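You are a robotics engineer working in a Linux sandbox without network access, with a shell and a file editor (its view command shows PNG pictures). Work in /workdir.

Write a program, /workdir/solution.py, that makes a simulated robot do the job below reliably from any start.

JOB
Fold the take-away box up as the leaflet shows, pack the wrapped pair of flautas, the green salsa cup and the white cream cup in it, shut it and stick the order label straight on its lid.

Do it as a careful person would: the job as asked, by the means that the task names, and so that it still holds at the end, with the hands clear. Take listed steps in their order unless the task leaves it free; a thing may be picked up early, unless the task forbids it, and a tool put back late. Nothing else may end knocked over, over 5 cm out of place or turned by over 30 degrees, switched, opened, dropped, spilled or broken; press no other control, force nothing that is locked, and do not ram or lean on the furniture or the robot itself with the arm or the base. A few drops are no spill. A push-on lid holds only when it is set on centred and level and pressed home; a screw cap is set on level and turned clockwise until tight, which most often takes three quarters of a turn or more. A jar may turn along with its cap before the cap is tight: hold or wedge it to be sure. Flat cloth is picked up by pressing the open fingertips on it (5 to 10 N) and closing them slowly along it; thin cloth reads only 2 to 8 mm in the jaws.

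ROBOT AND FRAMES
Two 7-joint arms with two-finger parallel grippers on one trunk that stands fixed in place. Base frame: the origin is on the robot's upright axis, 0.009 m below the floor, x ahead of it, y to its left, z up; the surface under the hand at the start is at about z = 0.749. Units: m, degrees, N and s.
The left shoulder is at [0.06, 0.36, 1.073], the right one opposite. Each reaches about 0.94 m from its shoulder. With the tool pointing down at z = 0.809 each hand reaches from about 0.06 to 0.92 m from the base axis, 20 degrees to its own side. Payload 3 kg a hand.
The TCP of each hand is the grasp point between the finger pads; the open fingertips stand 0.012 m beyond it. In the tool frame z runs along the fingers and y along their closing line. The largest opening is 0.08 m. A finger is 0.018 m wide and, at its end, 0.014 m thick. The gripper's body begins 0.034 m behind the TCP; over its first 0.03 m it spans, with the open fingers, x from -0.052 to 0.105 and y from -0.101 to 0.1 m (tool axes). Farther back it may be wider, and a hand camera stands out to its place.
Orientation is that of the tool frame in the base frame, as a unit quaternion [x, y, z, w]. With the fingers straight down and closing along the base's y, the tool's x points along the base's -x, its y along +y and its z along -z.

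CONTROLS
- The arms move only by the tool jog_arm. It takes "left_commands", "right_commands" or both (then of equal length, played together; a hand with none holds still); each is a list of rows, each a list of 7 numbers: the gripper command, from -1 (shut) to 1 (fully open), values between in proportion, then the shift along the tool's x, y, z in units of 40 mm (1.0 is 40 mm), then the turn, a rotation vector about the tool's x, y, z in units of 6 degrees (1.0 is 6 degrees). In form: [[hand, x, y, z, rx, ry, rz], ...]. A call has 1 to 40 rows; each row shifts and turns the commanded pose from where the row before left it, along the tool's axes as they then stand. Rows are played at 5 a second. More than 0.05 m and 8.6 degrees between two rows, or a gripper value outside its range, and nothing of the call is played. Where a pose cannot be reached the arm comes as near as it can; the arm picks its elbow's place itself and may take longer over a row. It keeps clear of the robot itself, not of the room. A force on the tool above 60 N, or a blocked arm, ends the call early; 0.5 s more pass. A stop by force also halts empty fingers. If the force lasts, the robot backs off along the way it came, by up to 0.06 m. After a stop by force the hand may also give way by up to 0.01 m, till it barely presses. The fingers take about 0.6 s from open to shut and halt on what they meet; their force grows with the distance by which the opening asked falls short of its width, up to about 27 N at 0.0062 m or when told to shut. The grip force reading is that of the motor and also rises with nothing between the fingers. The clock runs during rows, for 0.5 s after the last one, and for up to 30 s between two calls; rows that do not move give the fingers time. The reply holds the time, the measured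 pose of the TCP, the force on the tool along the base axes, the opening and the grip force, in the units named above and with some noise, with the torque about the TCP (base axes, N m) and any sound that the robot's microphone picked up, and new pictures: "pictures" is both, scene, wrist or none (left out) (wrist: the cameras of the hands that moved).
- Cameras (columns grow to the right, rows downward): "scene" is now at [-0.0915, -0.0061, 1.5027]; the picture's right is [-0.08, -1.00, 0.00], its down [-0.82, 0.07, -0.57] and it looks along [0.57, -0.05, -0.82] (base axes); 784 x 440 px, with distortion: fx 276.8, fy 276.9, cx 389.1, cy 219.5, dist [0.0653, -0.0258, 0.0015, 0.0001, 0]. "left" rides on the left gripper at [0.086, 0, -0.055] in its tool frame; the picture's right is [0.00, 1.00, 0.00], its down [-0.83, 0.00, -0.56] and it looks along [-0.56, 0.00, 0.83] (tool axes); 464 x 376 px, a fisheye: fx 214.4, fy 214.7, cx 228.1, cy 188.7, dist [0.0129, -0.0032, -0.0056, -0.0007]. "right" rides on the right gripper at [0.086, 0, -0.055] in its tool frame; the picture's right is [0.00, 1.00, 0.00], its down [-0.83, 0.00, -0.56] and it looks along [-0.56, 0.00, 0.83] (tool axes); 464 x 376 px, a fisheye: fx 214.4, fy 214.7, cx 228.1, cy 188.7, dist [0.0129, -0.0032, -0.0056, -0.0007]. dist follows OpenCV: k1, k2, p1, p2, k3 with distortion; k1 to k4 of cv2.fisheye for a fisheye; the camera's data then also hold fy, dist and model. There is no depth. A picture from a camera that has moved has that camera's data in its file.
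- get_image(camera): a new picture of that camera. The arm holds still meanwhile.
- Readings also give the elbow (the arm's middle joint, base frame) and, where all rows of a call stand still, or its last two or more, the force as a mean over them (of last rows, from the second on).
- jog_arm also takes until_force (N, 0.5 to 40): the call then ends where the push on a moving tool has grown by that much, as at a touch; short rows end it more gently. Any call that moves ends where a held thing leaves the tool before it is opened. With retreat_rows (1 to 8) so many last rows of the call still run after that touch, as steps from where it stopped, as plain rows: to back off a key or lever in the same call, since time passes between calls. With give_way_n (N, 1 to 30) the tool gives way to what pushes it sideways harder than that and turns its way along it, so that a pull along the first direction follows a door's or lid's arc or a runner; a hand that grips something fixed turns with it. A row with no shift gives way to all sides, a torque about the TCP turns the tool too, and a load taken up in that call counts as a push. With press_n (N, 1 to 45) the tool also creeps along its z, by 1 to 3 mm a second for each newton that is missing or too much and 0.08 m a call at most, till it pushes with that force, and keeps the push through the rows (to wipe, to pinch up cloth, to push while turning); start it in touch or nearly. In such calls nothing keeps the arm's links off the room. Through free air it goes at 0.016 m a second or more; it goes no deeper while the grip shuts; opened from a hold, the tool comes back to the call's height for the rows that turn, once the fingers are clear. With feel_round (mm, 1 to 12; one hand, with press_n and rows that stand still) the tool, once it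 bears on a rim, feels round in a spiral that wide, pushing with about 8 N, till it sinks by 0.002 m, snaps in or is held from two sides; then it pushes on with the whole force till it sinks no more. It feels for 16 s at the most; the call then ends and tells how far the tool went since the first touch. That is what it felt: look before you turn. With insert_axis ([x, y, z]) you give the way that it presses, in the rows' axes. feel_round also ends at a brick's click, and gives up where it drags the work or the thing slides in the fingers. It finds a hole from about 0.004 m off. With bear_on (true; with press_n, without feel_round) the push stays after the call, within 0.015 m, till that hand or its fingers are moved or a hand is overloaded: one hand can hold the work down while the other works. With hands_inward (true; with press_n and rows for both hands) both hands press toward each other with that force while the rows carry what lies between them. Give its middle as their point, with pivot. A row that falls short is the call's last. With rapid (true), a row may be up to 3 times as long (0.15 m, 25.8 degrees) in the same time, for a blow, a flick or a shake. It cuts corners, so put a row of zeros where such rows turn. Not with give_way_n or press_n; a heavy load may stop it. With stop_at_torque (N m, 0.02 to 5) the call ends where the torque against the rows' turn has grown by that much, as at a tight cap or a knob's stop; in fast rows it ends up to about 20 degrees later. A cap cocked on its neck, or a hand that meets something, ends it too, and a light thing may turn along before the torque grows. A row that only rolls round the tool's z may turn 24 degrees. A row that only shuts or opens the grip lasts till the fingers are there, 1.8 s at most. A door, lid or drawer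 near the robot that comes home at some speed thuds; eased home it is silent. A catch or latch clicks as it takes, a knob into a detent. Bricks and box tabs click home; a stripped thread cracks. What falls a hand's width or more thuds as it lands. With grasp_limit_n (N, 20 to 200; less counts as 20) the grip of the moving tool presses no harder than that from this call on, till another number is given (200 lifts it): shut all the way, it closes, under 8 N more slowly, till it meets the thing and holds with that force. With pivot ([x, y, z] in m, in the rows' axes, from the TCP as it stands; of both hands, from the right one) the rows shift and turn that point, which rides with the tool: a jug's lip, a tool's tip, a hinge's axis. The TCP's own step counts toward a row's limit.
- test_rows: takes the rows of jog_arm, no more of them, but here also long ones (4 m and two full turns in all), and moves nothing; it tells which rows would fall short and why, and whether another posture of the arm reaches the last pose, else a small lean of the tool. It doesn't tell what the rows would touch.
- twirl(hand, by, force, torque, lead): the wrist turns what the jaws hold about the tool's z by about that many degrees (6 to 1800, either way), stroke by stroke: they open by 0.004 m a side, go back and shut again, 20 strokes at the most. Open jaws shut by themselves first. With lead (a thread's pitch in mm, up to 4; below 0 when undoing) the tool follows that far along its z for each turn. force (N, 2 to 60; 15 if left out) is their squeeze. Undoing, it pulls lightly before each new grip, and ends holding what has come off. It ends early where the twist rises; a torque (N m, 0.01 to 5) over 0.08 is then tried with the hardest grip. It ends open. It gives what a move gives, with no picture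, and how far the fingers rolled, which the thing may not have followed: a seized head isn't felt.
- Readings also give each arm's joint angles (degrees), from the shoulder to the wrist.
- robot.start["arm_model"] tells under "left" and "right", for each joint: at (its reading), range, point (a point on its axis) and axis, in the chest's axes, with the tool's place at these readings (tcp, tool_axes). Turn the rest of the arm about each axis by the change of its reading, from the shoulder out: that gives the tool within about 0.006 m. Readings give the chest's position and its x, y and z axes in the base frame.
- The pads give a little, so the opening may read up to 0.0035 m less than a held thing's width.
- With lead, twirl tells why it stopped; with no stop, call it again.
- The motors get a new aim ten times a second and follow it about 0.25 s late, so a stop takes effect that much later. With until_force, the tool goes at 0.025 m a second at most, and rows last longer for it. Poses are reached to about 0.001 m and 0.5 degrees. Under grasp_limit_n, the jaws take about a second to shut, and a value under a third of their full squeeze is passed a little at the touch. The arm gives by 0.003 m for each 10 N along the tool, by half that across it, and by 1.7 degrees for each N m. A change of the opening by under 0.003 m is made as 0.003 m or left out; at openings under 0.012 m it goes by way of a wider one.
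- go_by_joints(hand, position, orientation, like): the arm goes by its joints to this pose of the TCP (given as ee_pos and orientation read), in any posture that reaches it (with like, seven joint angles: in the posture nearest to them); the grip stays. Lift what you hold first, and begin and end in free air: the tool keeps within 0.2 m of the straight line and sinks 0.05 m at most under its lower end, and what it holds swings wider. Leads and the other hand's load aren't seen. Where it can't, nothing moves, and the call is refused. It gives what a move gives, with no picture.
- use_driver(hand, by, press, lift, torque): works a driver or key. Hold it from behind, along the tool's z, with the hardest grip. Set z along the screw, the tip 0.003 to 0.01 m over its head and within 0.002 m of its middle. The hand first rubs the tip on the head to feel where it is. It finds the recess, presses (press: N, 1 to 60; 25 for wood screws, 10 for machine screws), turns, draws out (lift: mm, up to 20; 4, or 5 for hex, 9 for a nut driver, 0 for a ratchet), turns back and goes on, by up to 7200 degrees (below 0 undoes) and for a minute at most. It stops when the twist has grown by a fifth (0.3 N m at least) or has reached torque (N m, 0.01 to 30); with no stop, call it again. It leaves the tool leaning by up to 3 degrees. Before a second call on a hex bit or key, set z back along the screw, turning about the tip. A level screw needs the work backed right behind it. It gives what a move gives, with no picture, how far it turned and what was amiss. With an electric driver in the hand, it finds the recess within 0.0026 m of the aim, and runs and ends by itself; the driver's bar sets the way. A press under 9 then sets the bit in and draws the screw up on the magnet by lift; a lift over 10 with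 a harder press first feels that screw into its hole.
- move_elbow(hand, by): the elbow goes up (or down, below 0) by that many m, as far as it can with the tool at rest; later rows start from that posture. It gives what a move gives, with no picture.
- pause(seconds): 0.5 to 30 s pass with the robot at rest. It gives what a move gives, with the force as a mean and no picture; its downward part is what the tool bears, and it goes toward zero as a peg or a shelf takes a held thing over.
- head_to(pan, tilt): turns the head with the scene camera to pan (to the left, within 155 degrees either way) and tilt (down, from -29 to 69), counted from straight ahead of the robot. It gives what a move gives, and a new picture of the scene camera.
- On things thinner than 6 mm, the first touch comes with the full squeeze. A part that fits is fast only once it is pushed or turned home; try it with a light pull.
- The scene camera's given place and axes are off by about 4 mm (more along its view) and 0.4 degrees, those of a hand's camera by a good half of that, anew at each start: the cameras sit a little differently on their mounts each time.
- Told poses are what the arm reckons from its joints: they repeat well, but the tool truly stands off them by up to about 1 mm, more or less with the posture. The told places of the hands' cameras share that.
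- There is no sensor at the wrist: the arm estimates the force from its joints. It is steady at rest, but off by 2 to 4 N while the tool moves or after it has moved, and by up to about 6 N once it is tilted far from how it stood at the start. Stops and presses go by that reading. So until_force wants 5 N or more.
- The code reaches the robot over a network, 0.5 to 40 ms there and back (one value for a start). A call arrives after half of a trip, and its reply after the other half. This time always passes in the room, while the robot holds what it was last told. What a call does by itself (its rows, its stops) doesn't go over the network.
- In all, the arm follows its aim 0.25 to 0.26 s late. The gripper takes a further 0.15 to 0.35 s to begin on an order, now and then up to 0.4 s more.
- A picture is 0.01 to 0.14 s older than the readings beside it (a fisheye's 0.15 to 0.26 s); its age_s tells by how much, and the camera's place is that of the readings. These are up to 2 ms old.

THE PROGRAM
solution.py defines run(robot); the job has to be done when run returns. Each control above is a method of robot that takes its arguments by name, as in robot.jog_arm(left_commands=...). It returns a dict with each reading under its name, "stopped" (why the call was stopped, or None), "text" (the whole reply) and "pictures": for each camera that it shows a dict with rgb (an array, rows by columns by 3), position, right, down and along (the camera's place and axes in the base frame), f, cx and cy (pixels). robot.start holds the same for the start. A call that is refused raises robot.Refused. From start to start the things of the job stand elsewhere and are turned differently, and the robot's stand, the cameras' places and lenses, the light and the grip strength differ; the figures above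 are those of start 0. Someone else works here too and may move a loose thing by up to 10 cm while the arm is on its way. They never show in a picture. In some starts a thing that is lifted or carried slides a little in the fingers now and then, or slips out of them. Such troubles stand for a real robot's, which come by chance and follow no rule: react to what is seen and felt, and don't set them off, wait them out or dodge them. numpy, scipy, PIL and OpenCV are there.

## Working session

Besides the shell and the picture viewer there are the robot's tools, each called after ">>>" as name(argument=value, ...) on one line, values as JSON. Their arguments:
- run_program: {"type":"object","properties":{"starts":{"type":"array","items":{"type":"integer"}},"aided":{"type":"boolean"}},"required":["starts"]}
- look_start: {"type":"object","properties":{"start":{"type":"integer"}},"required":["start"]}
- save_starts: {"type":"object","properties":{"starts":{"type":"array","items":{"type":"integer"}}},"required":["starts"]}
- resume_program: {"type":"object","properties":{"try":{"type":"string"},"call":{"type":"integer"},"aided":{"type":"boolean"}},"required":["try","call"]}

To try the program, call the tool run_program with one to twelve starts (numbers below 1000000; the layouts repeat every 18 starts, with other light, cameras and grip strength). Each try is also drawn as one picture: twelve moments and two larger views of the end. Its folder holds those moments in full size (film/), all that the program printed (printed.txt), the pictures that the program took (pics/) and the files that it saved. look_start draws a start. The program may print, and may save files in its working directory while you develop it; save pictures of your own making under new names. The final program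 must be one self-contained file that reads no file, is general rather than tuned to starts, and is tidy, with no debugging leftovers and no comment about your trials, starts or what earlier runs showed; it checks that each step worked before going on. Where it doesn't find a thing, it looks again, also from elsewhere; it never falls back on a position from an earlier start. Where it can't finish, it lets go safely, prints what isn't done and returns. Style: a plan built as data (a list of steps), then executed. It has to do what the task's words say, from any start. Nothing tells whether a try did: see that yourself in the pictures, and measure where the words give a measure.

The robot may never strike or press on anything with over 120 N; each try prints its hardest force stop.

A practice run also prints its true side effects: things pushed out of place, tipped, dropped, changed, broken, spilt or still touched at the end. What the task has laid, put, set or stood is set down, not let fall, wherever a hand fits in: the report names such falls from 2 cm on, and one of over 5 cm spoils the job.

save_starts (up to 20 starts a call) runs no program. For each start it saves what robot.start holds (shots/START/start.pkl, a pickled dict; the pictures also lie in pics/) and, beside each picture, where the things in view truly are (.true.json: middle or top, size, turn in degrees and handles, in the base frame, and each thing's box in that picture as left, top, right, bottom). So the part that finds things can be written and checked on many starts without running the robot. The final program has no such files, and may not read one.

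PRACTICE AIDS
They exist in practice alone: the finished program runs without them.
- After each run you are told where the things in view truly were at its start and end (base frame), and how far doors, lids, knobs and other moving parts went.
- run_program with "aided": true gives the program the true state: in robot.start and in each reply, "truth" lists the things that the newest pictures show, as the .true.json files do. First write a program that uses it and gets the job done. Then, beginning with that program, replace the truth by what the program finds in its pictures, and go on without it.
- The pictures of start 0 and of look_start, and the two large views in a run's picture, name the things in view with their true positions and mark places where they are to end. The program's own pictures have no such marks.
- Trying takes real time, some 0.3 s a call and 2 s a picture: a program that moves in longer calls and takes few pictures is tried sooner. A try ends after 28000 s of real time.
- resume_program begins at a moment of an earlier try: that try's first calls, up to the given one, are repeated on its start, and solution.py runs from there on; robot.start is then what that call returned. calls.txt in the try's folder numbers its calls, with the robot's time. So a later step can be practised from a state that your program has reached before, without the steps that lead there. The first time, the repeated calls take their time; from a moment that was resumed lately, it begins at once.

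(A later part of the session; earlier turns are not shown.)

View /workdir/tmp/g.png

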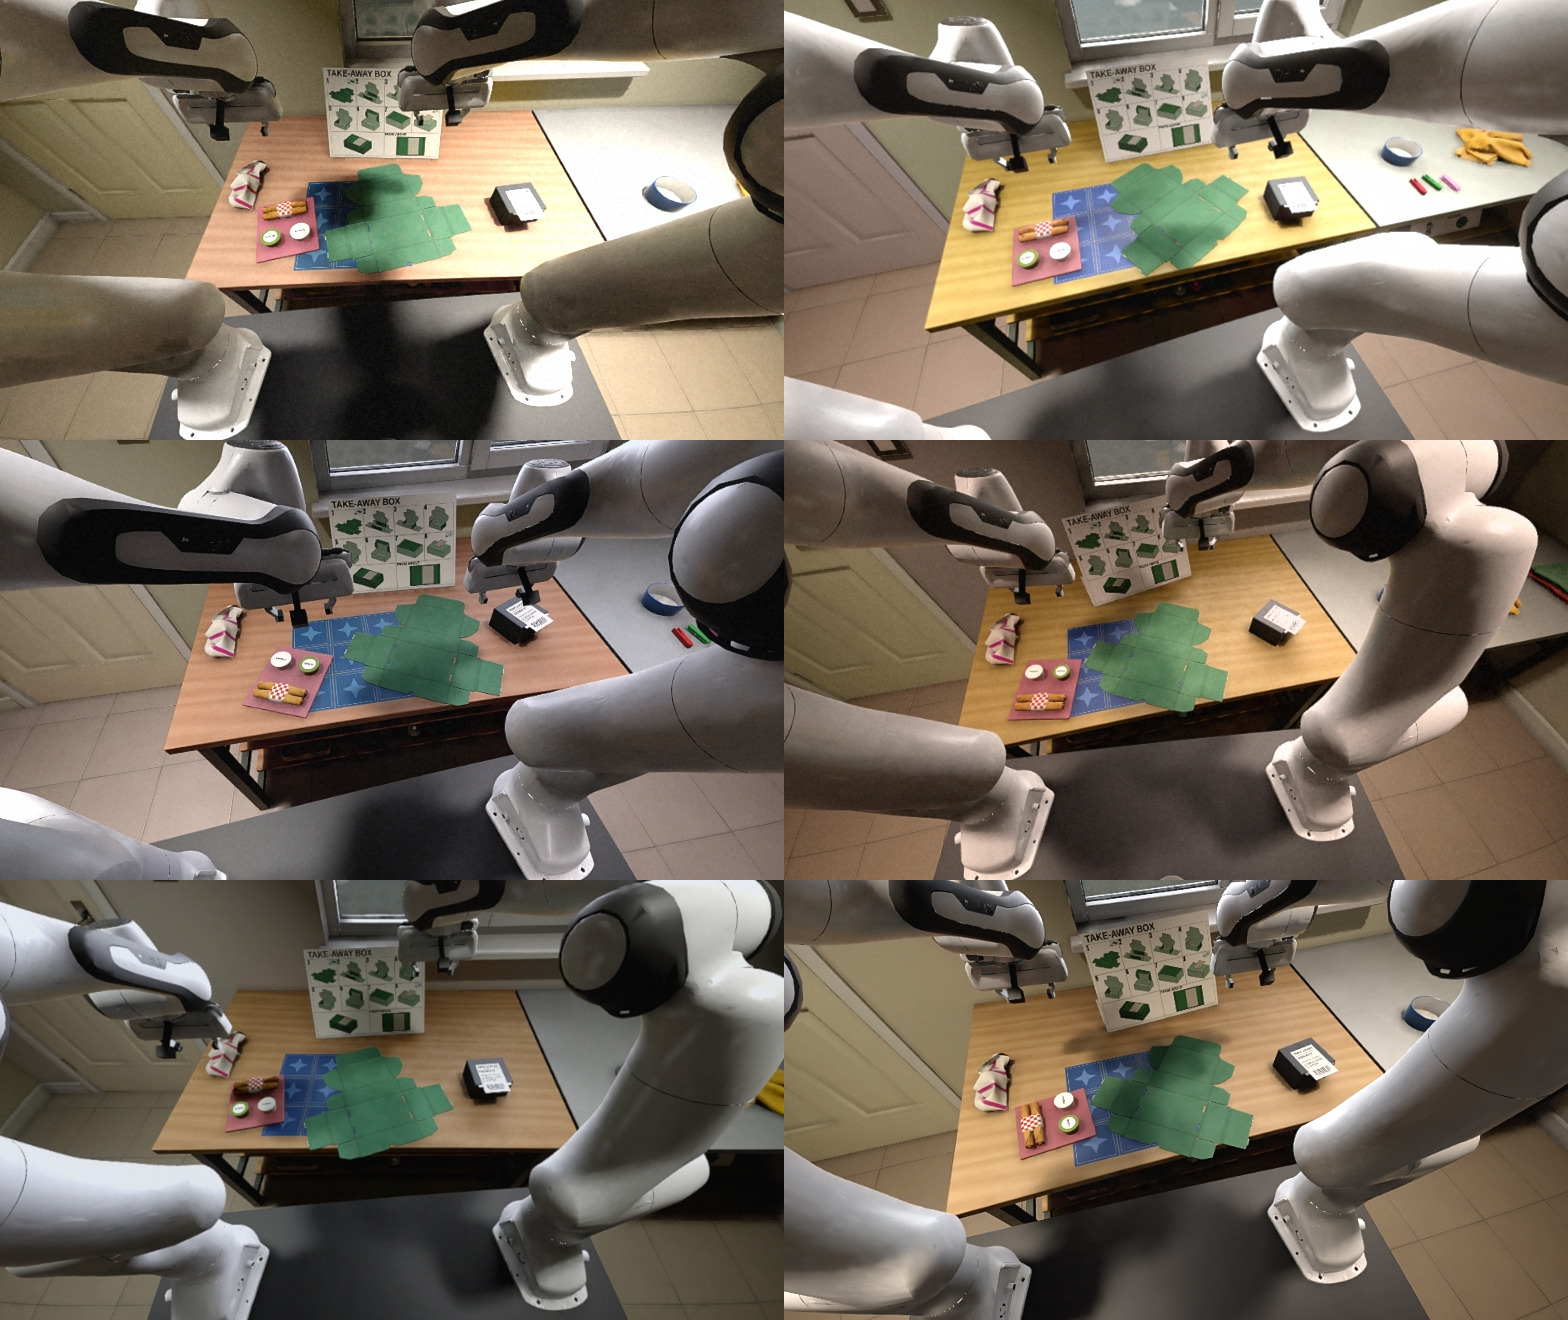

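```bash
cd /workdir && mkdir -p dev && cat > dev/lib0.py <<'EOF'
import numpy as np, cv2, time, pickle
from scipy.spatial.transform import Rotation as Rot, Slerp
np.set_printoptions(precision=4, suppress=True, linewidth=200)
DOWN = Rot.from_quat([0, 1, 0, 0])
def pose(r, h): return np.array(r[h + '_ee_pos']), Rot.from_quat(r[h + '_orientation'])
def rows_between(p0, R0, p1, R1, g, n):
    out = []
    rv = (R0.inv() * R1).as_rotvec() / n
    R = R0
    for i in range(n):
        d = R.inv().apply((p1 - p0) / n)
        out.append([g, *(d / 0.04), *(np.degrees(rv) / 6)])
        R = R * Rot.from_rotvec(rv)
    return [[float(v) for v in r] for r in out]
class Bot:
    def __init__(s, robot):
        s.robot = robot; s.last = robot.start
    def go(s, h, p, R, g=1, step=0.045, **kw):
        p0, R0 = pose(s.last, h); p = np.array(p, float)
        n = max(1, int(np.ceil(max(np.linalg.norm(p - p0) / step, np.degrees((R0.inv() * R).magnitude()) / 8))))
        s.last = s.robot.jog_arm(**{h + '_commands': rows_between(p0, R0, p, R, g, n)}, **kw)
        print(h, 'to', p, '->', s.last[h + '_ee_pos'], s.last['stopped'])
        return s.last
EOF
cat dev/lib0.py > solution.py; cat >> solution.py <<'EOF'
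def run(robot):
    b = Bot(robot)
    R = Rot.from_euler('y', -28, degrees=True) * DOWN
    off = R.apply([0.086, 0, -0.055])
    r = b.go('right', np.array([0.62, 0.0, 1.02]) - off, R, pictures='wrist')
    print(r['text']); print({k: v for k, v in r.items() if k not in ('pictures', 'text')})
    for z, x in ((1.0, 0.735), (0.925, 0.705)):
        for y in (0.11, -0.11):
            b.go('right', np.array([x-0.02, y, z]) - off, R, pictures='wrist')
    R = Rot.from_euler('y', 34, degrees=True) * DOWN
    off = R.apply([0.086, 0, -0.055])
    b.go('right', np.array([0.5, 0, 1.05]) - off, R, pictures='wrist')
    b.go('right', np.array([0.45, -0.15, 0.9]) - off, R, pictures='wrist')
    b.go('right', np.array([0.62, -0.03, 0.9]) - off, R, pictures='wrist')
    b.go('right', np.array([0.49, -0.372, 0.98]) - off, R, pictures='wrist')
    R = DOWN
    b.go('right', [0.40, -0.372, 0.9], R, pictures='wrist')
    R = Rot.from_euler('y', -28, degrees=True) * DOWN
    b.go('right', [0.38, -0.372, 0.84], R, pictures='wrist')
    b.go('right', [0.38, -0.28, 0.84], Rot.from_euler('z', -40, degrees=True)*R, pictures='both')
EOF
```

```text
(no output)
```

>>> run_program(starts=[4], aided=true)

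```text
start 4: the program ran to its end; ended at 25 s after 12 calls; force stops 0; side effects: none; picture: runs/002_start4/film.png
truly, at the start (base frame, m): take-away box middle [0.425, -0.015, 0.746], turned -76.0 degrees; wrapped pair of flautas middle [0.558, 0.384, 0.766], turned -82.0 degrees; take-away box inside top [0.429, -0.014, 0.747], turned -76.0 degrees; green salsa cup middle [0.46, 0.411, 0.765], turned -82.0 degrees; white cream cup middle [0.47, 0.332, 0.765], turned -82.0 degrees; order label middle [0.485, -0.372, 0.819], turned -89.0 degrees; pink prep board middle [0.504, 0.377, 0.748], turned -82.0 degrees; striped tortilla cloth middle [0.73, 0.521, 0.762], its own corners [[0.833, 0.476, 0.748], [0.788, 0.56, 0.751], [0.68, 0.497, 0.752], [0.767, 0.514, 0.767]], 19% lying open; take-away box right lid wing middle [0.632, -0.078, 0.746], turned to 0.0 degrees (shut 90.0, open 0.0); take-away box right back ear middle [0.544, -0.112, 0.746], turned to 0.0 degrees (shut 90.0, open 0.0); box leaflet middle [0.891, -0.002, 0.877], turned -90.0 degrees; label feeder middle [0.511, -0.372, 0.782], turned -89.0 degrees; take-away box left inner wall middle [0.377, 0.178, 0.746], turned to 0.0 degrees (shut 90.0, open 0.0); take-away box right inner wall middle [0.473, -0.209, 0.746], turned to 0.0 degrees (shut 90.0, open 0.0); take-away box right wall top middle [0.465, -0.175, 0.746], turned to 0.0 degrees (shut 90.0, open 0.0); take-away box right outer wall middle [0.456, -0.141, 0.746], turned to 0.0 degrees (shut 90.0, open 0.0)
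truly, at the end (base frame, m): take-away box middle [0.425, -0.015, 0.746], turned -76.0 degrees; wrapped pair of flautas middle [0.558, 0.384, 0.766], turned -82.0 degrees; take-away box inside top [0.429, -0.014, 0.747], turned -76.0 degrees; green salsa cup middle [0.46, 0.411, 0.765], turned -82.0 degrees; white cream cup middle [0.47, 0.332, 0.765], turned -82.0 degrees; order label middle [0.485, -0.372, 0.819], turned -89.0 degrees; take-away box right inner wall middle [0.473, -0.209, 0.746], turned to 0.0 degrees (shut 90.0, open 0.0); take-away box right front ear middle [0.365, -0.156, 0.746], turned to -0.0 degrees (shut 90.0, open 0.0); take-away box right wall top middle [0.465, -0.175, 0.746], turned to 0.0 degrees (shut 90.0, open 0.0); label feeder middle [0.511, -0.372, 0.782], turned -89.0 degrees; take-away box right outer wall middle [0.456, -0.141, 0.746], turned to 0.0 degrees (shut 90.0, open 0.0); take-away box right back ear middle [0.544, -0.112, 0.746], turned to 0.0 degrees (shut 90.0, open 0.0); pink prep board middle [0.504, 0.377, 0.748], turned -82.0 degrees; take-away box front wall middle [0.335, -0.037, 0.746], turned to 0.0 degrees (shut 90.0, open 0.0); take-away box back wall middle [0.516, 0.007, 0.746], turned to -0.0 degrees (shut 90.0, open 0.0); take-away box right lid wing middle [0.632, -0.078, 0.746], turned to 0.0 degrees (shut 90.0, open 0.0)
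truly, parts that move: take-away box right lid wing turns from 90 (shut) to 0 (open) degrees: 0 at the start, 0 to 0 on the way, 0 at the end; take-away box right back ear turns from 90 (shut) to 0 (open) degrees: 0 at the start, 0 to 0 on the way, 0 at the end; take-away box left inner wall turns from 90 (shut) to 0 (open) degrees: 0 at the start, 0 to 0 on the way, 0 at the end; take-away box right inner wall turns from 90 (shut) to 0 (open) degrees: 0 at the start, 0 to 0 on the way, 0 at the end; take-away box right wall top turns from 90 (shut) to 0 (open) degrees: 0 at the start, 0 to 0 on the way, 0 at the end; take-away box right outer wall turns from 90 (shut) to 0 (open) degrees: 0 at the start, 0 to 0 on the way, 0 at the end; take-away box tuck flap turns from 90 (shut) to 0 (open) degrees: -0 at the start, -0 to -0 on the way, -0 at the end; take-away box lid turns from 90 (shut) to 0 (open) degrees: -0 at the start, -0 to -0 on the way, -0 at the end
689, 0.05, 0.746], 'handles': [[0.709, 0.055, 0.746]], 'moves': 'turns', 'axis': [0.24, -0.97, 0.0], 'pivot': [0.662, 0.043, 0.746], 'now': -0.0, 'shut_open': [90.0, 0.0]}, {'name': 'take-away box right lid wing', 'centre': [0.632, -0.078, 0.746], 'handles': [[0.65, -0.097, 0.746]], 'moves': 'turns', 'axis': [-0.97, -0.24, 0.0], 'pivot': [0.623, -0.056, 0.746], 'now': 0.0, 'shut_open': [90.0, 0.0]}, {'name': 'take-away box lid', 'centre': [0.604, 0.029, 0.746], 'moves': 'turns', 'axis': [0.24, -0.97, 0.0], 'pivot': [0.546, 0.015, 0.746], 'now': -0.0, 'shut_open': [90.0, 0.0]}, {'name': 'take-away box left lid wing', 'centre': [0.579, 0.136, 0.746], 'handles': [[0.586, 0.161, 0.746]], 'moves': 'turns', 'axis': [0.97, 0.24, 0.0], 'pivot': [0.582, 0.113, 0.746], 'now': 0.0, 'shut_open': [90.0, 0.0]}, {'name': 'take-away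 box back wall', 'centre': [0.516, 0.007, 0.746], 'moves': 'turns', 'axis': [0.24, -0.97, 0.0], 'pivot': [0.485, 0.0, 0.746], 'now': -0.0, 'shut_open': [90.0, 0.0]}, {'name': 'striped tortilla cloth', 'centre': [0.73, 0.521, 0.762], 'corners': [[0.614, 0.495, 0.748], [0.833, 0.476, 0.748], [0.834, 0.508, 0.758], [0.648, 0.569, 0.752]], 'top_z': 0.804, 'own_corners': [[0.833, 0.476, 0.748], [0.788, 0.56, 0.751], [0.68, 0.497, 0.752], [0.767, 0.514, 0.767]], 'lies_open': 0.19}, {'name': 'take-away box right back ear', 'centre': [0.544, -0.112, 0.746], 'handles': [[0.545, -0.134, 0.746]], 'moves': 'turns', 'axis': [-0.97, -0.24, 0.0], 'pivot': [0.539, -0.085, 0.746], 'now': 0.0, 'shut_open': [90.0, 0.0]}, {'name': 'take-away box left back ear', 'centre': [0.485, 0.126, 0.746], 'handles': [[0.476, 0.146, 0.746]], 'moves': 'turns', 'axis': [0.97, 0.24, 0.0], 'pivot': [0.493, 0.099, 0.746], 'now': 0.0, 'shut_open': [90.0, 0.0]}]}
right to [0.8168 0.11   0.9918] -> [0.8074, 0.102, 0.9936] None
right to [ 0.8168 -0.11    0.9918] -> [0.8168, -0.1093, 0.9922] None
right to [0.7868 0.11   0.9168] -> [0.7887, 0.1084, 0.9163] None
right to [ 0.7868 -0.11    0.9168] -> [0.7865, -0.1087, 0.9173] None
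right to [0.5405 0.     0.9563] -> [0.5412, -0.0004, 0.956] None
right to [ 0.4905 -0.15    0.8063] -> [0.4889, -0.1504, 0.8071] None
right to [ 0.6605 -0.03    0.8063] -> [0.6614, -0.0296, 0.8059] None
right to [ 0.5305 -0.372   0.8863] -> [0.5308, -0.3728, 0.8871] None
right to [ 0.4   -0.372  0.9  ] -> [0.4002, -0.3722, 0.8999] None
right to [ 0.38  -0.372  0.84 ] -> [0.3802, -0.3721, 0.8401] None
right to [ 0.38 -0.28  0.84] -> [0.3799, -0.2794, 0.8399] None
```

>>> save_starts(starts=[6,7,8,9,10,11,12,13,14,15,16,17])

```text
shots/6: start.pkl, pics/000_scene.true.json, pics/000_right.true.json, pics/000_left.true.json
shots/7: start.pkl, pics/000_scene.true.json, pics/000_right.true.json, pics/000_left.true.json
shots/8: start.pkl, pics/000_scene.true.json, pics/000_right.true.json, pics/000_left.true.json
shots/9: start.pkl, pics/000_scene.true.json, pics/000_right.true.json, pics/000_left.true.json
shots/10: start.pkl, pics/000_scene.true.json, pics/000_right.true.json, pics/000_left.true.json
shots/11: start.pkl, pics/000_scene.true.json, pics/000_right.true.json, pics/000_left.true.json
shots/12: start.pkl, pics/000_scene.true.json, pics/000_right.true.json, pics/000_left.true.json
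shots/13: start.pkl, pics/000_scene.true.json, pics/000_right.true.json, pics/000_left.true.json
shots/14: start.pkl, pics/000_scene.true.json, pics/000_right.true.json, pics/000_left.true.json
shots/15: start.pkl, pics/000_scene.true.json, pics/000_right.true.json, pics/000_left.true.json
shots/16: start.pkl, pics/000_scene.true.json, pics/000_right.true.json, pics/000_left.true.json
shots/17: start.pkl, pics/000_scene.true.json, pics/000_right.true.json, pics/000_left.true.json
```

```bash
cd /workdir && ls -R runs/002_start4 | head -80; cat runs/002_start4/calls.txt; head -c 1800 runs/002_start4/printed.txt
```

```text
runs/002_start4:
calls.txt
film
film.png
pics
printed.txt
solution.py

runs/002_start4/film:
00_0s.png
01_0s.png
02_5s.png
03_5s.png
04_12s.png
05_12s.png
06_18s.png
07_18s.png
08_25s.png
09_25s.png
10_25s.png
11_25s.png

runs/002_start4/pics:
000_left.json
000_left.png
000_right.json
000_right.png
000_scene.json
000_scene.png
001_right.json
001_right.png
002_right.json
002_right.png
003_right.json
003_right.png
005_right.json
005_right.png
006_right.json
006_right.png
007_right.json
007_right.png
009_right.json
009_right.png
010_right.json
010_right.png
011_right.json
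011_right.png
013_right.json
013_right.png
014_right.json
014_right.png
015_right.json
015_right.png
015_scene.json
015_scene.png
1 1.5 s jog_arm
2 3.5 s jog_arm
3 5.4 s jog_arm
4 7.9 s jog_arm
5 9.4 s jog_arm
6 11.7 s jog_arm
7 13.2 s jog_arm
8 15.9 s jog_arm
9 18.5 s jog_arm
10 20.0 s jog_arm
11 23.3 s jog_arm
12 25.0 s jog_arm
right to [0.7218 0.     1.0118] -> [0.7216, 0.0001, 1.0119] None
t: 1.5
left_ee_pos: [0.5014, 0.4343, 0.9957]
left_orientation: [0.0, 1.0, 0.0, 0.0]
left_force: [-0.2, -0.3, 0.2]
left_moment: [0.1, -0.03, 0.28]
left_gripper_width: 0.0799
left_grasp_force: 0.1
left_joint angles: [-10.9, -11.2, 1.4, 143.3, 0.3, 47.9, -9.8]
left_elbow: [0.08, 0.3619, 1.3989]
right_ee_pos: [0.7216, 0.0001, 1.0119]
right_orientation: [0.003, 0.971, -0.001, 0.24]
right_force: [-0.3, -1.2, -2.1]
right_moment: [0.1, 0.0, 0.02]
right_gripper_width: 0.0799
right_grasp_force: 0.1
right_joint angles: [29.7, 29.0, 0.4, 94.2, -24.8, 34.8, 48.0]
right_elbow: [0.256, -0.2479, 1.3088]
right joints allow a turn about the tool's z of: [110.0, -270.0]
chest position: [-0.0001, -0.0002, 1.073]
chest axes: [[1.0, 0.0, 0.0], [0.0, 1.0, 0.0002], [0.0, -0.0002, 1.0]]
head pan, tilt: [-4.6, 52.8]
{'stopped': None, 't': 1.5, 'left_ee_pos': [0.5014, 0.4343, 0.9957], 'left_orientation': [0.0, 1.0, 0.0, 0.0], 'left_force': [-0.2, -0.3, 0.2], 'left_moment': [0.1, -0.03, 0.28], 'left_gripper_width': 0.0799, 'left_grasp_force': 0.1, 'left_joint angles': [-10.9, -11.2, 1.4, 143.3, 0.3, 47.9, -9.8], 'left_elbow': [0.08, 0.3619, 1.3989], 'right_ee_pos': [0.7216, 0.0001, 1.0119], 'right_orientation': [0.003, 0.971, -0.001, 0.24], 'right_force': [-0.3, -1.2, -2.1], 'right_moment': [0.1, 0.0, 0.02], 'right_gripper_width': 0.0799, 'right_grasp_force': 0.1, 'right_joint angles': [29.7, 29.0, 0.4, 94.2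, -24.8, 34.8, 48.0], 'right_elbow': [0.256, -0.2479, 1.3088], "right joints allow a turn about the tool's z of": [110.0, -270.0], 'chest position': [-0.0001, -0.0002, 1.073], 'chest axes': [[1.0, 0.0, 0.0], [0.0, 1.0, 0.0002], [0.0, -0.0002, 1.0]], 'head pan, tilt': [-4.6, 52.8], 'truth': [{'name': 'take-away box', 'centre': [0.4
```

View /workdir/runs/002_start4/film.png

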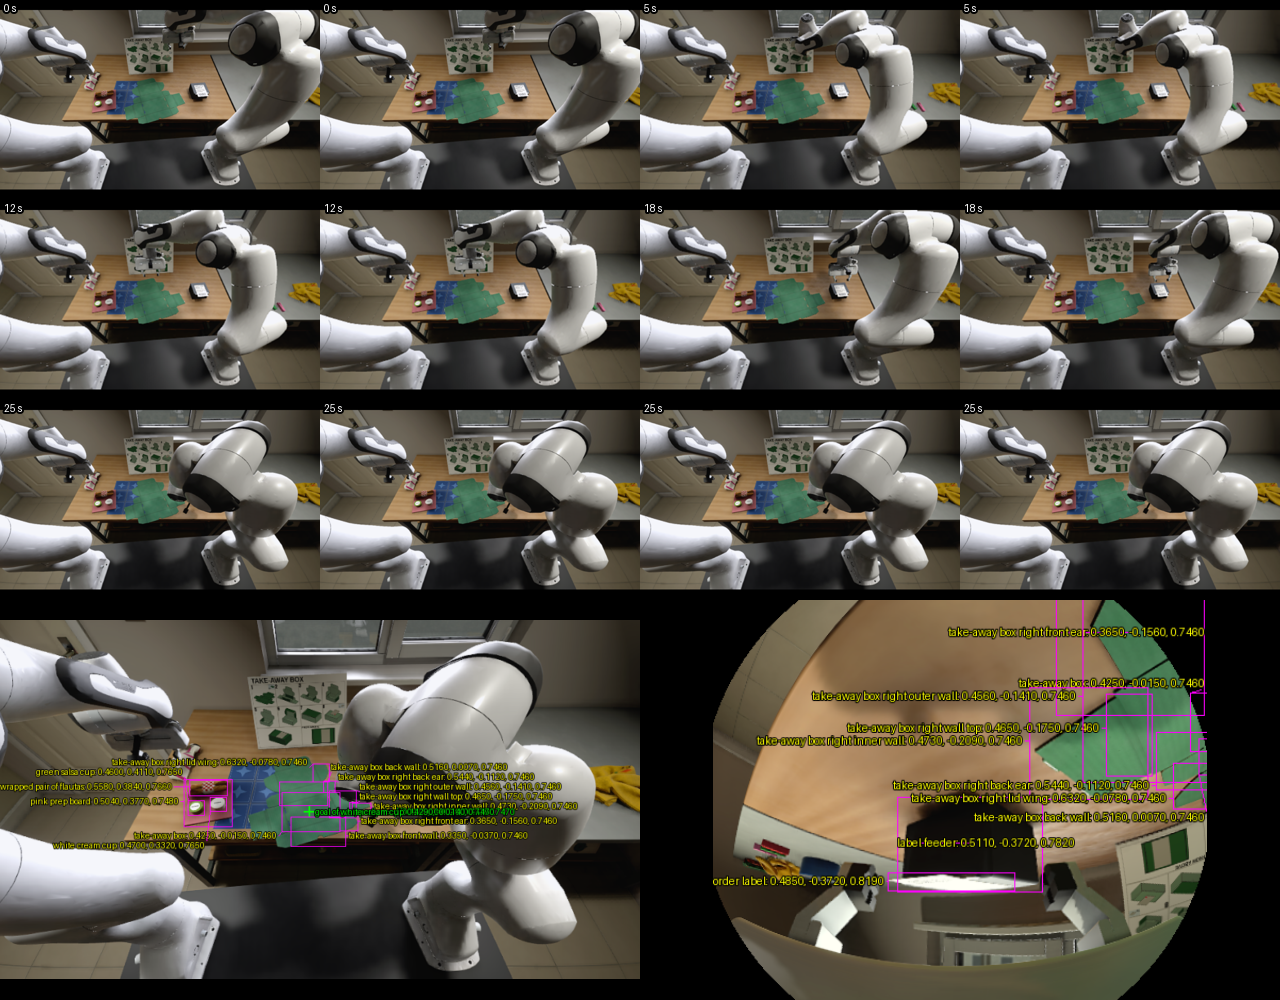

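```bash
cd /workdir && cat > dev/mont.py <<'EOF'
import sys, cv2, numpy as np
def mont(files, out, cols=2, sc=1.0):
    ims=[]
    for f in files:
        im=cv2.imread(f)
        if 'scene' not in f and 'film' not in f: im=im[::-1,::-1].copy()
        im=cv2.resize(im,None,fx=sc,fy=sc,interpolation=cv2.INTER_CUBIC)
        cv2.putText(im,f.split('/')[-1],(5,18),0,0.6,(0,255,255),2)
        ims.append(im)
    h=max(i.shape[0] for i in ims); w=max(i.shape[1] for i in ims)
    rows=-(-len(ims)//cols)
    g=np.zeros((rows*h,cols*w,3),np.uint8)
    for k,im in enumerate(ims): g[k//cols*h:k//cols*h+im.shape[0],k%cols*w:k%cols*w+im.shape[1]]=im
    cv2.imwrite(out,g)
if __name__=='__main__':
    mont(sys.argv[3:],'/workdir/tmp/m.png',int(sys.argv[1]),float(sys.argv[2]))
EOF
python3 dev/mont.py 2 1.8 runs/002_start4/pics/00{2,3,5,6}_right.png
```

```text
(no output)
```

View /workdir/tmp/m.png

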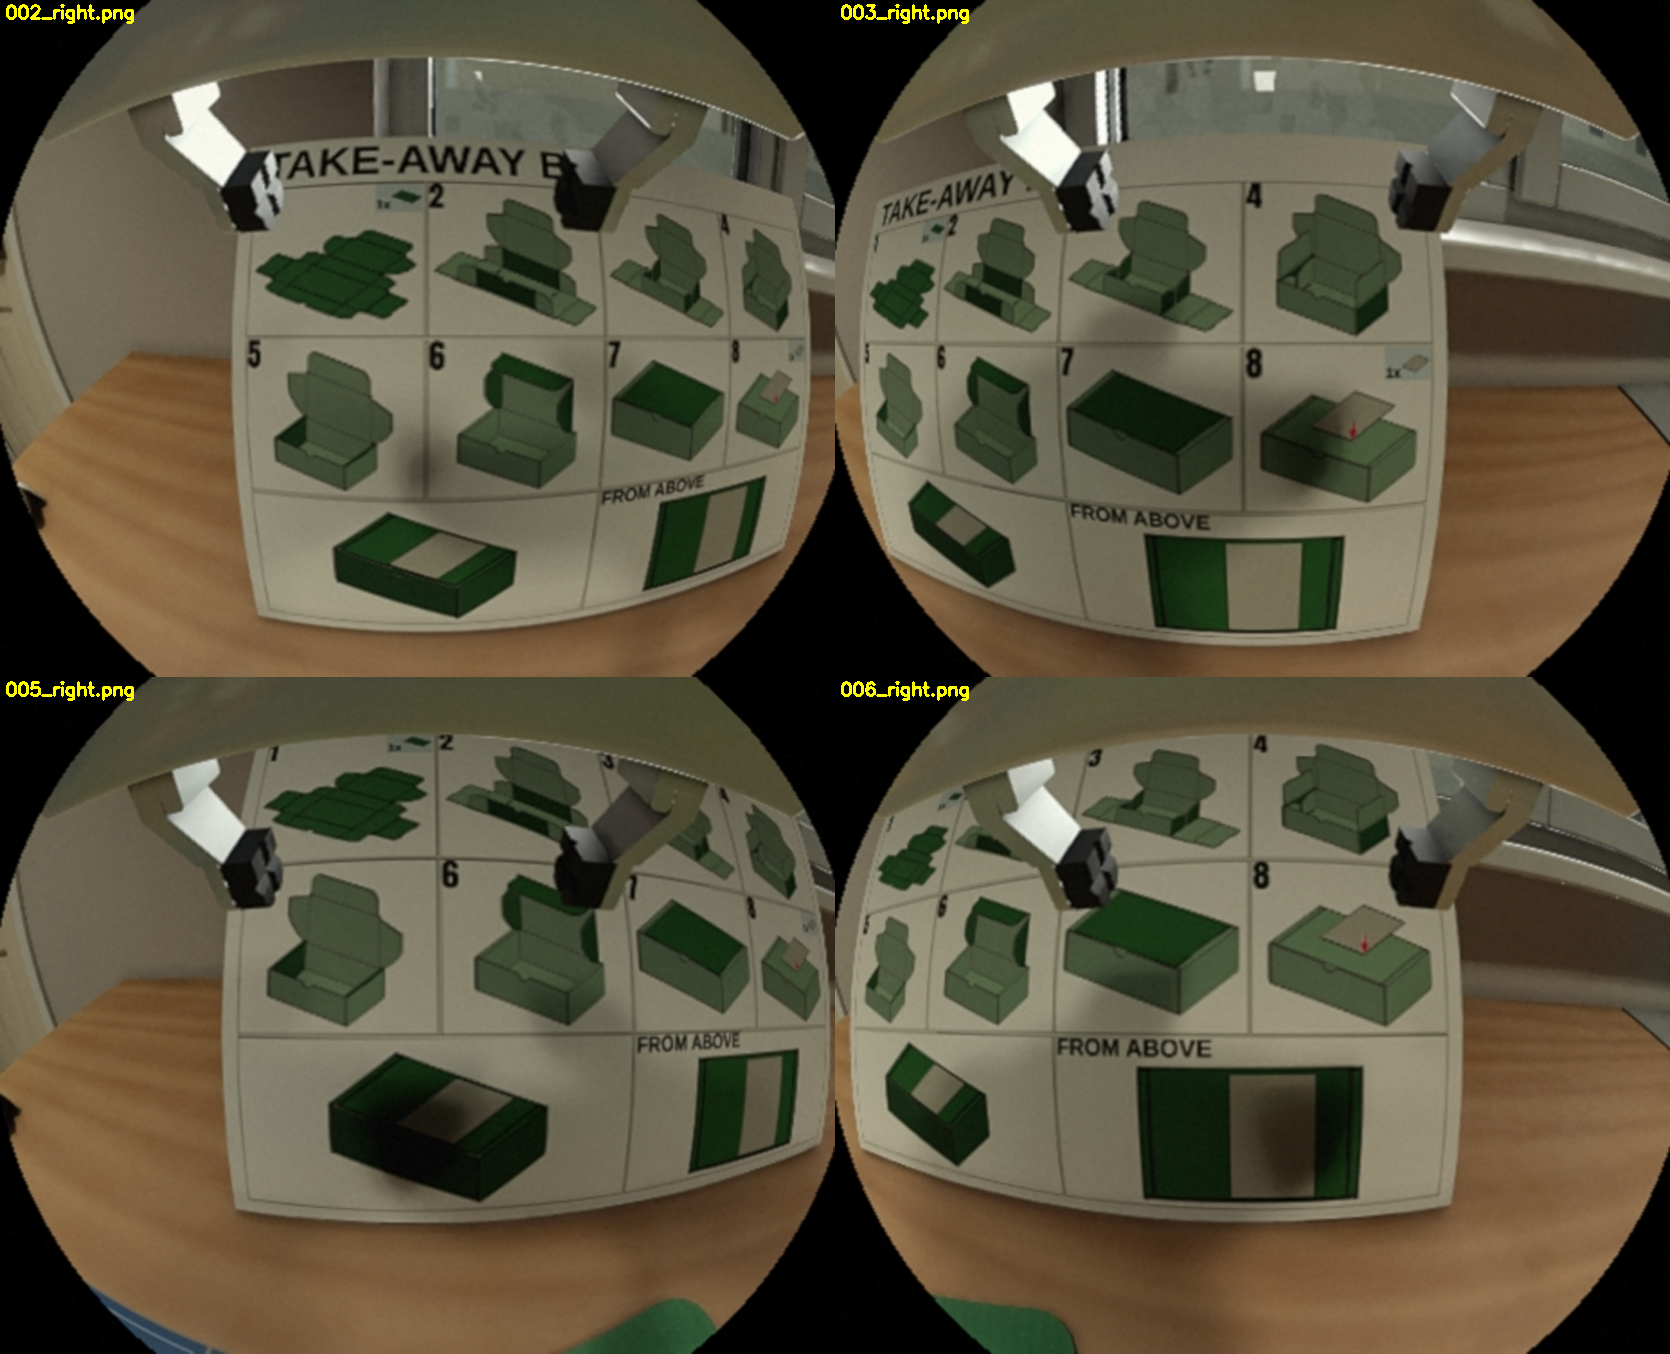

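```bash
cd /workdir && python3 dev/mont.py 3 1.3 runs/002_start4/pics/0{07,09,10,11,13,14}_right.png
```

```text
(no output)
```

View /workdir/tmp/m.png

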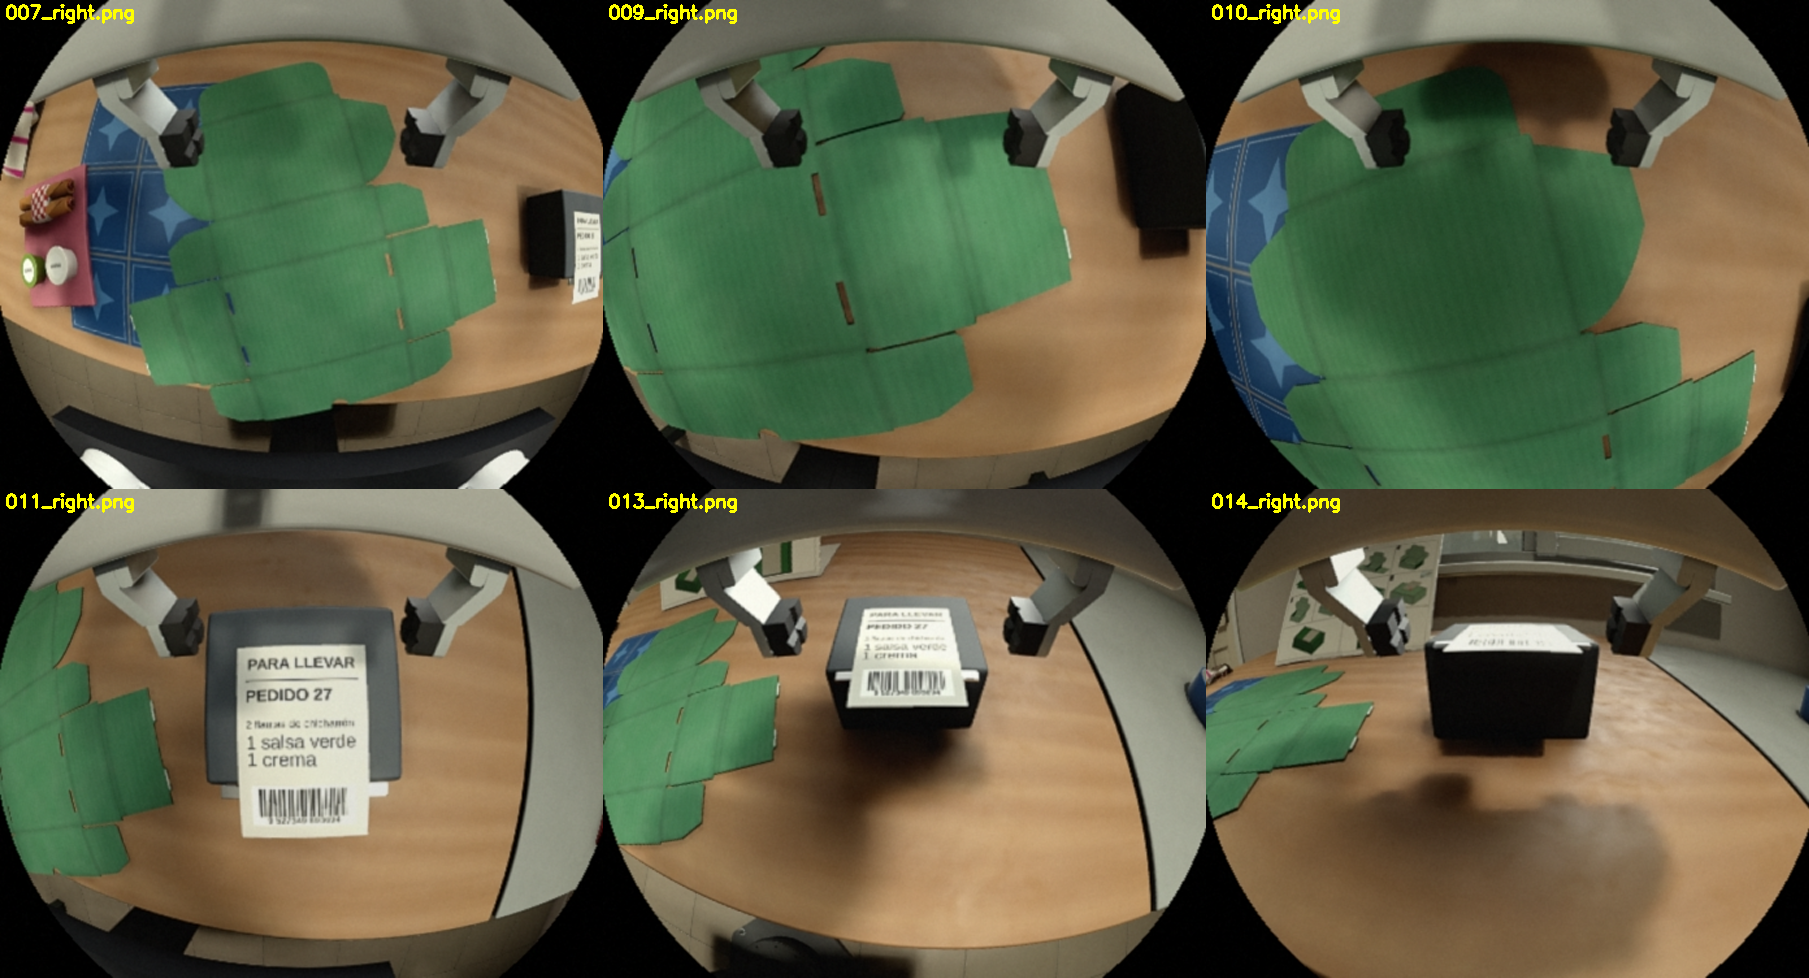

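```bash
cd /workdir && cat > dev/cam.py <<'EOF'
import numpy as np, cv2, json
def load(path):
    c=json.load(open(path.replace('.png','.json')))
    c={k:(np.array(v) if isinstance(v,list) else v) for k,v in c.items()}
    c['rgb']=cv2.imread(path)[...,::-1].copy(); return c
def project(c,P):
    d=np.asarray(P,float)-c['position']
    x,y,z=d@c['right'],d@c['down'],d@c['along']
    k=c['dist']
    if c['model']=='fisheye':
        r=np.hypot(x,y)+1e-12; t=np.arctan2(r,z); t2=t*t
        s=t*(1+t2*(k[0]+t2*(k[1]+t2*(k[2]+t2*k[3]))))/r
        a,b=x*s,y*s
    else:
        z=np.maximum(z,1e-3);x,y=x/z,y/z; r2=x*x+y*y; s=1+r2*(k[0]+r2*(k[1]+r2*k[4]))
        a=x*s+2*k[2]*x*y+k[3]*(r2+2*x*x); b=y*s+k[2]*(r2+2*y*y)+2*k[3]*x*y
    return np.stack([c['f']*a+c['cx'],c['fy']*b+c['cy']],-1)
def rect(c,o,ax,ay,xr,yr,res):
    xs=np.arange(xr[0],xr[1],res); ys=np.arange(yr[0],yr[1],res)
    X,Y=np.meshgrid(xs,ys)
    P=np.array(o)+X[...,None]*np.array(ax)+Y[...,None]*np.array(ay)
    uv=project(c,P).astype(np.float32)
    return cv2.remap(c['rgb'],uv[...,0],uv[...,1],cv2.INTER_CUBIC)
EOF
cat > dev/r1.py <<'EOF'
import sys; sys.path.insert(0,'dev')
from cam import *
import glob
# precise geometry from the truth of all starts
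acc={}
for i in range(18):
    th={}
    for f in glob.glob(f'shots/{i}/pics/*.true.json'):
        for t in json.load(open(f))['things']: th[t['name']]=t
    b=th['take-away box']; c=np.array(b['centre'][:2]); a=np.radians(b['yaw']+90)
    best=None
    for n,d in (('tuck flap',0),('lid',0),('left inner wall',90),('right inner wall',-90)):
        if 'take-away box '+n in th:
            q=np.array(th['take-away box '+n]['centre'][:2])-c; best=np.arctan2(q[1],q[0])-np.radians(d); break
    a=best
    M=np.array([[np.cos(a),np.sin(a)],[-np.sin(a),np.cos(a)]])
    for n,t in th.items():
        if 'pivot' in t:
            for k in ('pivot','centre','handles'):
                if k in t: acc.setdefault((n[14:],k),[]).append(M@(np.array(t[k]).ravel()[:2]-c))
    g=lambda n:(th[n]['centre'][:2],th[n]['yaw']) if n in th else None
    print(i,b['centre'],b['yaw']+90,b['size'],'fl',g('wrapped pair of flautas'),th['wrapped pair of flautas']['size'],'cup',th['green salsa cup']['size'][1:],'board',g('pink prep board'),'label',g('order label'),th['order label']['size'][:2],'leaf',g('box leaflet'))
for k in sorted(acc): print(k,(np.mean(acc[k],0)*1000).round(1),(np.std(acc[k],0)*1000).round(1),len(acc[k]))
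a=np.radians(13.9); U=np.array([np.cos(a),np.sin(a),0]); V=np.array([-np.sin(a),np.cos(a),0])
outs=[]
for n,xr,yr in (('009',(-0.02,0.26),(-0.14,0.14)),('010',(-0.02,0.18),(-0.33,-0.05))):
    c=load(f'runs/002_start4/pics/{n}_right.png')
    res=0.0003
    im=rect(c,[0.425,-0.015,0.7473],-V,-U,xr,yr,res)
    im=np.clip(im.astype(float)*1.3,0,255).astype(np.uint8)
    for x in np.arange(xr[0],xr[1],0.02):
        px=int(round((x-xr[0])/res)); im[::3,px]=255; cv2.putText(im,str(int(round(-x*1000))),(px+2,12),0,0.4,(255,255,0))
    for y in np.arange(-0.32,0.14,0.02):
        px=int(round((y-yr[0])/res))
        if 0<=px<im.shape[0]: im[px,::3]=255; cv2.putText(im,str(int(round(-y*1000))),(2,px-2),0,0.4,(255,255,0))
    outs.append(im[:930])
cv2.imwrite('tmp/m.png',np.hstack(outs)[...,::-1])
EOF
python3 dev/r1.py
```

```text
0 [0.387, -0.082, 0.75] 10.0 [0.196, 0.123, 0.003] fl ([0.486, 0.282], -81.0) [0.132, 0.05, 0.026] cup [0.058, 0.025] board ([0.428, 0.272], -81.0) label ([0.407, -0.47], -85.0) [0.076, 0.114] leaf None
1 [0.5, -0.256, 0.743] 28.0 [0.196, 0.123, 0.003] fl ([0.57, 0.17], -91.0) [0.132, 0.05, 0.026] cup [0.054, 0.025] board ([0.516, 0.171], -91.0) label ([0.431, -0.565], -98.0) [0.076, 0.114] leaf None
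2 [0.484, -0.249, 0.751] -30.0 [0.196, 0.123, 0.003] fl ([0.453, 0.158], 64.0) [0.132, 0.05, 0.026] cup [0.057, 0.024] board None label ([0.526, -0.589], -68.0) [0.076, 0.114] leaf None
3 [0.405, -0.004, 0.738] -22.0 [0.196, 0.123, 0.003] fl ([0.313, 0.335], 85.0) [0.132, 0.05, 0.026] cup [0.05, 0.026] board ([0.37, 0.33], 85.0) label ([0.51, -0.446], -47.0) [0.076, 0.114] leaf None
4 [0.425, -0.015, 0.746] 14.0 [0.196, 0.123, 0.003] fl ([0.558, 0.384], -82.0) [0.132, 0.05, 0.026] cup [0.052, 0.025] board ([0.504, 0.377], -82.0) label ([0.485, -0.372], -89.0) [0.076, 0.114] leaf ([0.891, -0.002], -90.0)
5 [0.393, -0.104, 0.746] -31.0 [0.196, 0.123, 0.003] fl ([0.416, 0.273], 8.0) [0.132, 0.05, 0.026] cup [0.053, 0.026] board ([0.423, 0.22], 8.0) label ([0.417, -0.53], -77.0) [0.076, 0.114] leaf None
6 [0.438, -0.119, 0.732] 45.0 [0.196, 0.123, 0.003] fl ([0.424, 0.421], -25.0) [0.132, 0.05, 0.026] cup [0.058, 0.024] board ([0.402, 0.373], -25.0) label ([0.381, -0.426], -105.0) [0.076, 0.114] leaf ([0.855, -0.06], -82.0)
7 [0.571, -0.103, 0.742] -58.0 [0.196, 0.123, 0.003] fl ([0.519, 0.273], 2.0) [0.132, 0.05, 0.026] cup [0.051, 0.026] board ([0.521, 0.217], 2.0) label ([0.439, -0.562], -115.0) [0.076, 0.114] leaf None
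8 [0.448, -0.156, 0.75] 51.0 [0.196, 0.123, 0.003] fl ([0.579, 0.287], -91.0) [0.132, 0.05, 0.026] cup [0.059, 0.024] board ([0.521, 0.288], -91.0) label ([0.404, -0.467], -87.0) [0.076, 0.114] leaf None
9 [0.531, 0.013, 0.749] 34.0 [0.196, 0.123, 0.003] fl ([0.447, 0.337], 107.0) [0.132, 0.05, 0.026] cup [0.057, 0.024] board ([0.501, 0.353], 107.0) label ([0.5, -0.428], -59.0) [0.076, 0.114] leaf None
10 [0.503, -0.11, 0.74] -31.0 [0.196, 0.123, 0.003] fl ([0.575, 0.247], -94.0) [0.132, 0.05, 0.026] cup [0.052, 0.023] board None label ([0.492, -0.474], -126.0) [0.076, 0.114] leaf None
11 [0.479, 0.01, 0.746] -48.0 [0.196, 0.123, 0.003] fl ([0.495, 0.356], -100.0) [0.132, 0.05, 0.026] cup [0.053, 0.026] board ([0.438, 0.366], -100.0) label ([0.518, -0.478], -58.0) [0.076, 0.114] leaf None
12 [0.587, -0.03, 0.735] -29.0 [0.196, 0.123, 0.003] fl ([0.617, 0.378], -74.0) [0.132, 0.05, 0.026] cup [0.059, 0.026] board ([0.565, 0.363], -74.0) label ([0.573, -0.389], -72.0) [0.076, 0.114] leaf None
13 [0.533, 0.114, 0.746] -44.0 [0.196, 0.123, 0.003] fl ([0.5, 0.517], -22.0) [0.132, 0.05, 0.026] cup [0.052, 0.024] board ([0.48, 0.468], -22.0) label ([0.533, -0.37], -63.0) [0.076, 0.114] leaf None
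14 [0.506, -0.002, 0.741] -6.0 [0.196, 0.123, 0.003] fl ([0.502, 0.328], -78.0) [0.132, 0.05, 0.026] cup [0.057, 0.025] board ([0.447, 0.317], -78.0) label ([0.583, -0.401], -75.0) [0.076, 0.114] leaf None
15 [0.488, -0.171, 0.737] 28.0 [0.196, 0.123, 0.003] fl ([0.589, 0.214], 85.0) [0.132, 0.05, 0.026] cup [0.054, 0.025] board ([0.643, 0.209], 85.0) label ([0.495, -0.491], -102.0) [0.076, 0.114] leaf None
16 [0.429, -0.102, 0.738] -6.0 [0.196, 0.123, 0.003] fl ([0.469, 0.309], -12.0) [0.132, 0.05, 0.026] cup [0.057, 0.027] board ([0.458, 0.258], -12.0) label ([0.426, -0.557], -72.0) [0.076, 0.114] leaf None
17 [0.583, -0.175, 0.742] 6.0 [0.196, 0.123, 0.003] fl ([0.595, 0.194], -101.0) [0.132, 0.05, 0.026] cup [0.054, 0.025] board ([0.543, 0.204], -101.0) label ([0.576, -0.539], -102.0) [0.076, 0.114] leaf None
('back wall', 'centre') [93.1  0.3] [0.4 0.3] 10
('back wall', 'pivot') [61.4 -0. ] [0.3 0.4] 10
('front wall', 'centre') [-92.8   0. ] [0.3 0.5] 8
('front wall', 'pivot') [-61.5  -0.1] [0.2 0.7] 8
('left back ear', 'centre') [ 91.7 122.2] [0.4 0.2] 5
('left back ear', 'handles') [ 87.6 144.4] [0.2 0.3] 5
('left back ear', 'pivot') [93.7 94.8] [0.3 0.2] 5
('left front ear', 'centre') [-92.1 122.4] [0.5 0.5] 5
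('left front ear', 'handles') [-87.8 144.4] [0.5 0.4] 5
('left front ear', 'pivot') [-93.9  94.9] [0.4 0.4] 5
('left inner wall', 'centre') [ -0.2 199. ] [0.3 0.2] 8
('left inner wall', 'handles') [ -0.  222.3] [0.5 0.4] 8
('left inner wall', 'pivot') [ -0.3 167.9] [0.3 0.3] 8
('left lid wing', 'centre') [185.  110.4] [0.4 0.4] 6
('left lid wing', 'handles') [198.2 133. ] [0.5 0.4] 6
('left lid wing', 'pivot') [182.7  86.9] [0.1 0.5] 6
('left outer wall', 'centre') [ -0.3 130. ] [0.6 0.2] 3
('left outer wall', 'pivot') [-0.2 98.2] [0.4 0.3] 3
('left wall top', 'centre') [ -0.4 164.8] [0.5 0.4] 5
('left wall top', 'pivot') [ -0.  161.3] [0.4 0.3] 5
('lid', 'centre') [1.845e+02 1.000e-01] [0.5 0.2] 11
('lid', 'pivot') [ 1.244e+02 -1.000e-01] [0.5 0.3] 11
('right back ear', 'centre') [  91.8 -122.4] [0.3 0.3] 15
('right back ear', 'handles') [  87.7 -144.3] [0.6 0.4] 15
('right back ear', 'pivot') [ 93.6 -95. ] [0.4 0.4] 15
('right front ear', 'centre') [ -91.5 -122.3] [0.5 0.4] 11
('right front ear', 'handles') [ -87.8 -144.5] [0.4 0.4] 11
('right front ear', 'pivot') [-93.8 -95. ] [0.4 0.4] 11
('right inner wall', 'centre') [-1.000e-01 -1.992e+02] [0.7 0.4] 13
('right inner wall', 'handles') [-2.000e-01 -2.222e+02] [0.8 0.3] 13
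('right inner wall', 'pivot') [-1.00e-01 -1.68e+02] [0.6 0.3] 13
('right lid wing', 'centre') [ 185.4 -110.4] [0.5 0.4] 12
('right lid wing', 'handles') [ 198.2 -133. ] [0.5 0.5] 12
('right lid wing', 'pivot') [182.8 -87.1] [0.4 0.3] 12
('right outer wall', 'centre') [  -0. -130.] [0.5 0.5] 16
('right outer wall', 'pivot') [ -0.1 -98.4] [0.5 0.4] 16
('right wall top', 'centre') [ 1.000e-01 -1.649e+02] [0.6 0.4] 15
('right wall top', 'pivot') [  -0.  -161.3] [0.6 0.4] 15
('tuck flap', 'centre') [272.1   0. ] [0.4 0. ] 6
('tuck flap', 'handles') [2.921e+02 2.000e-01] [0.4 0.4] 6
('tuck flap', 'pivot') [2.439e+02 1.000e-01] [0.4 0.3] 6
```

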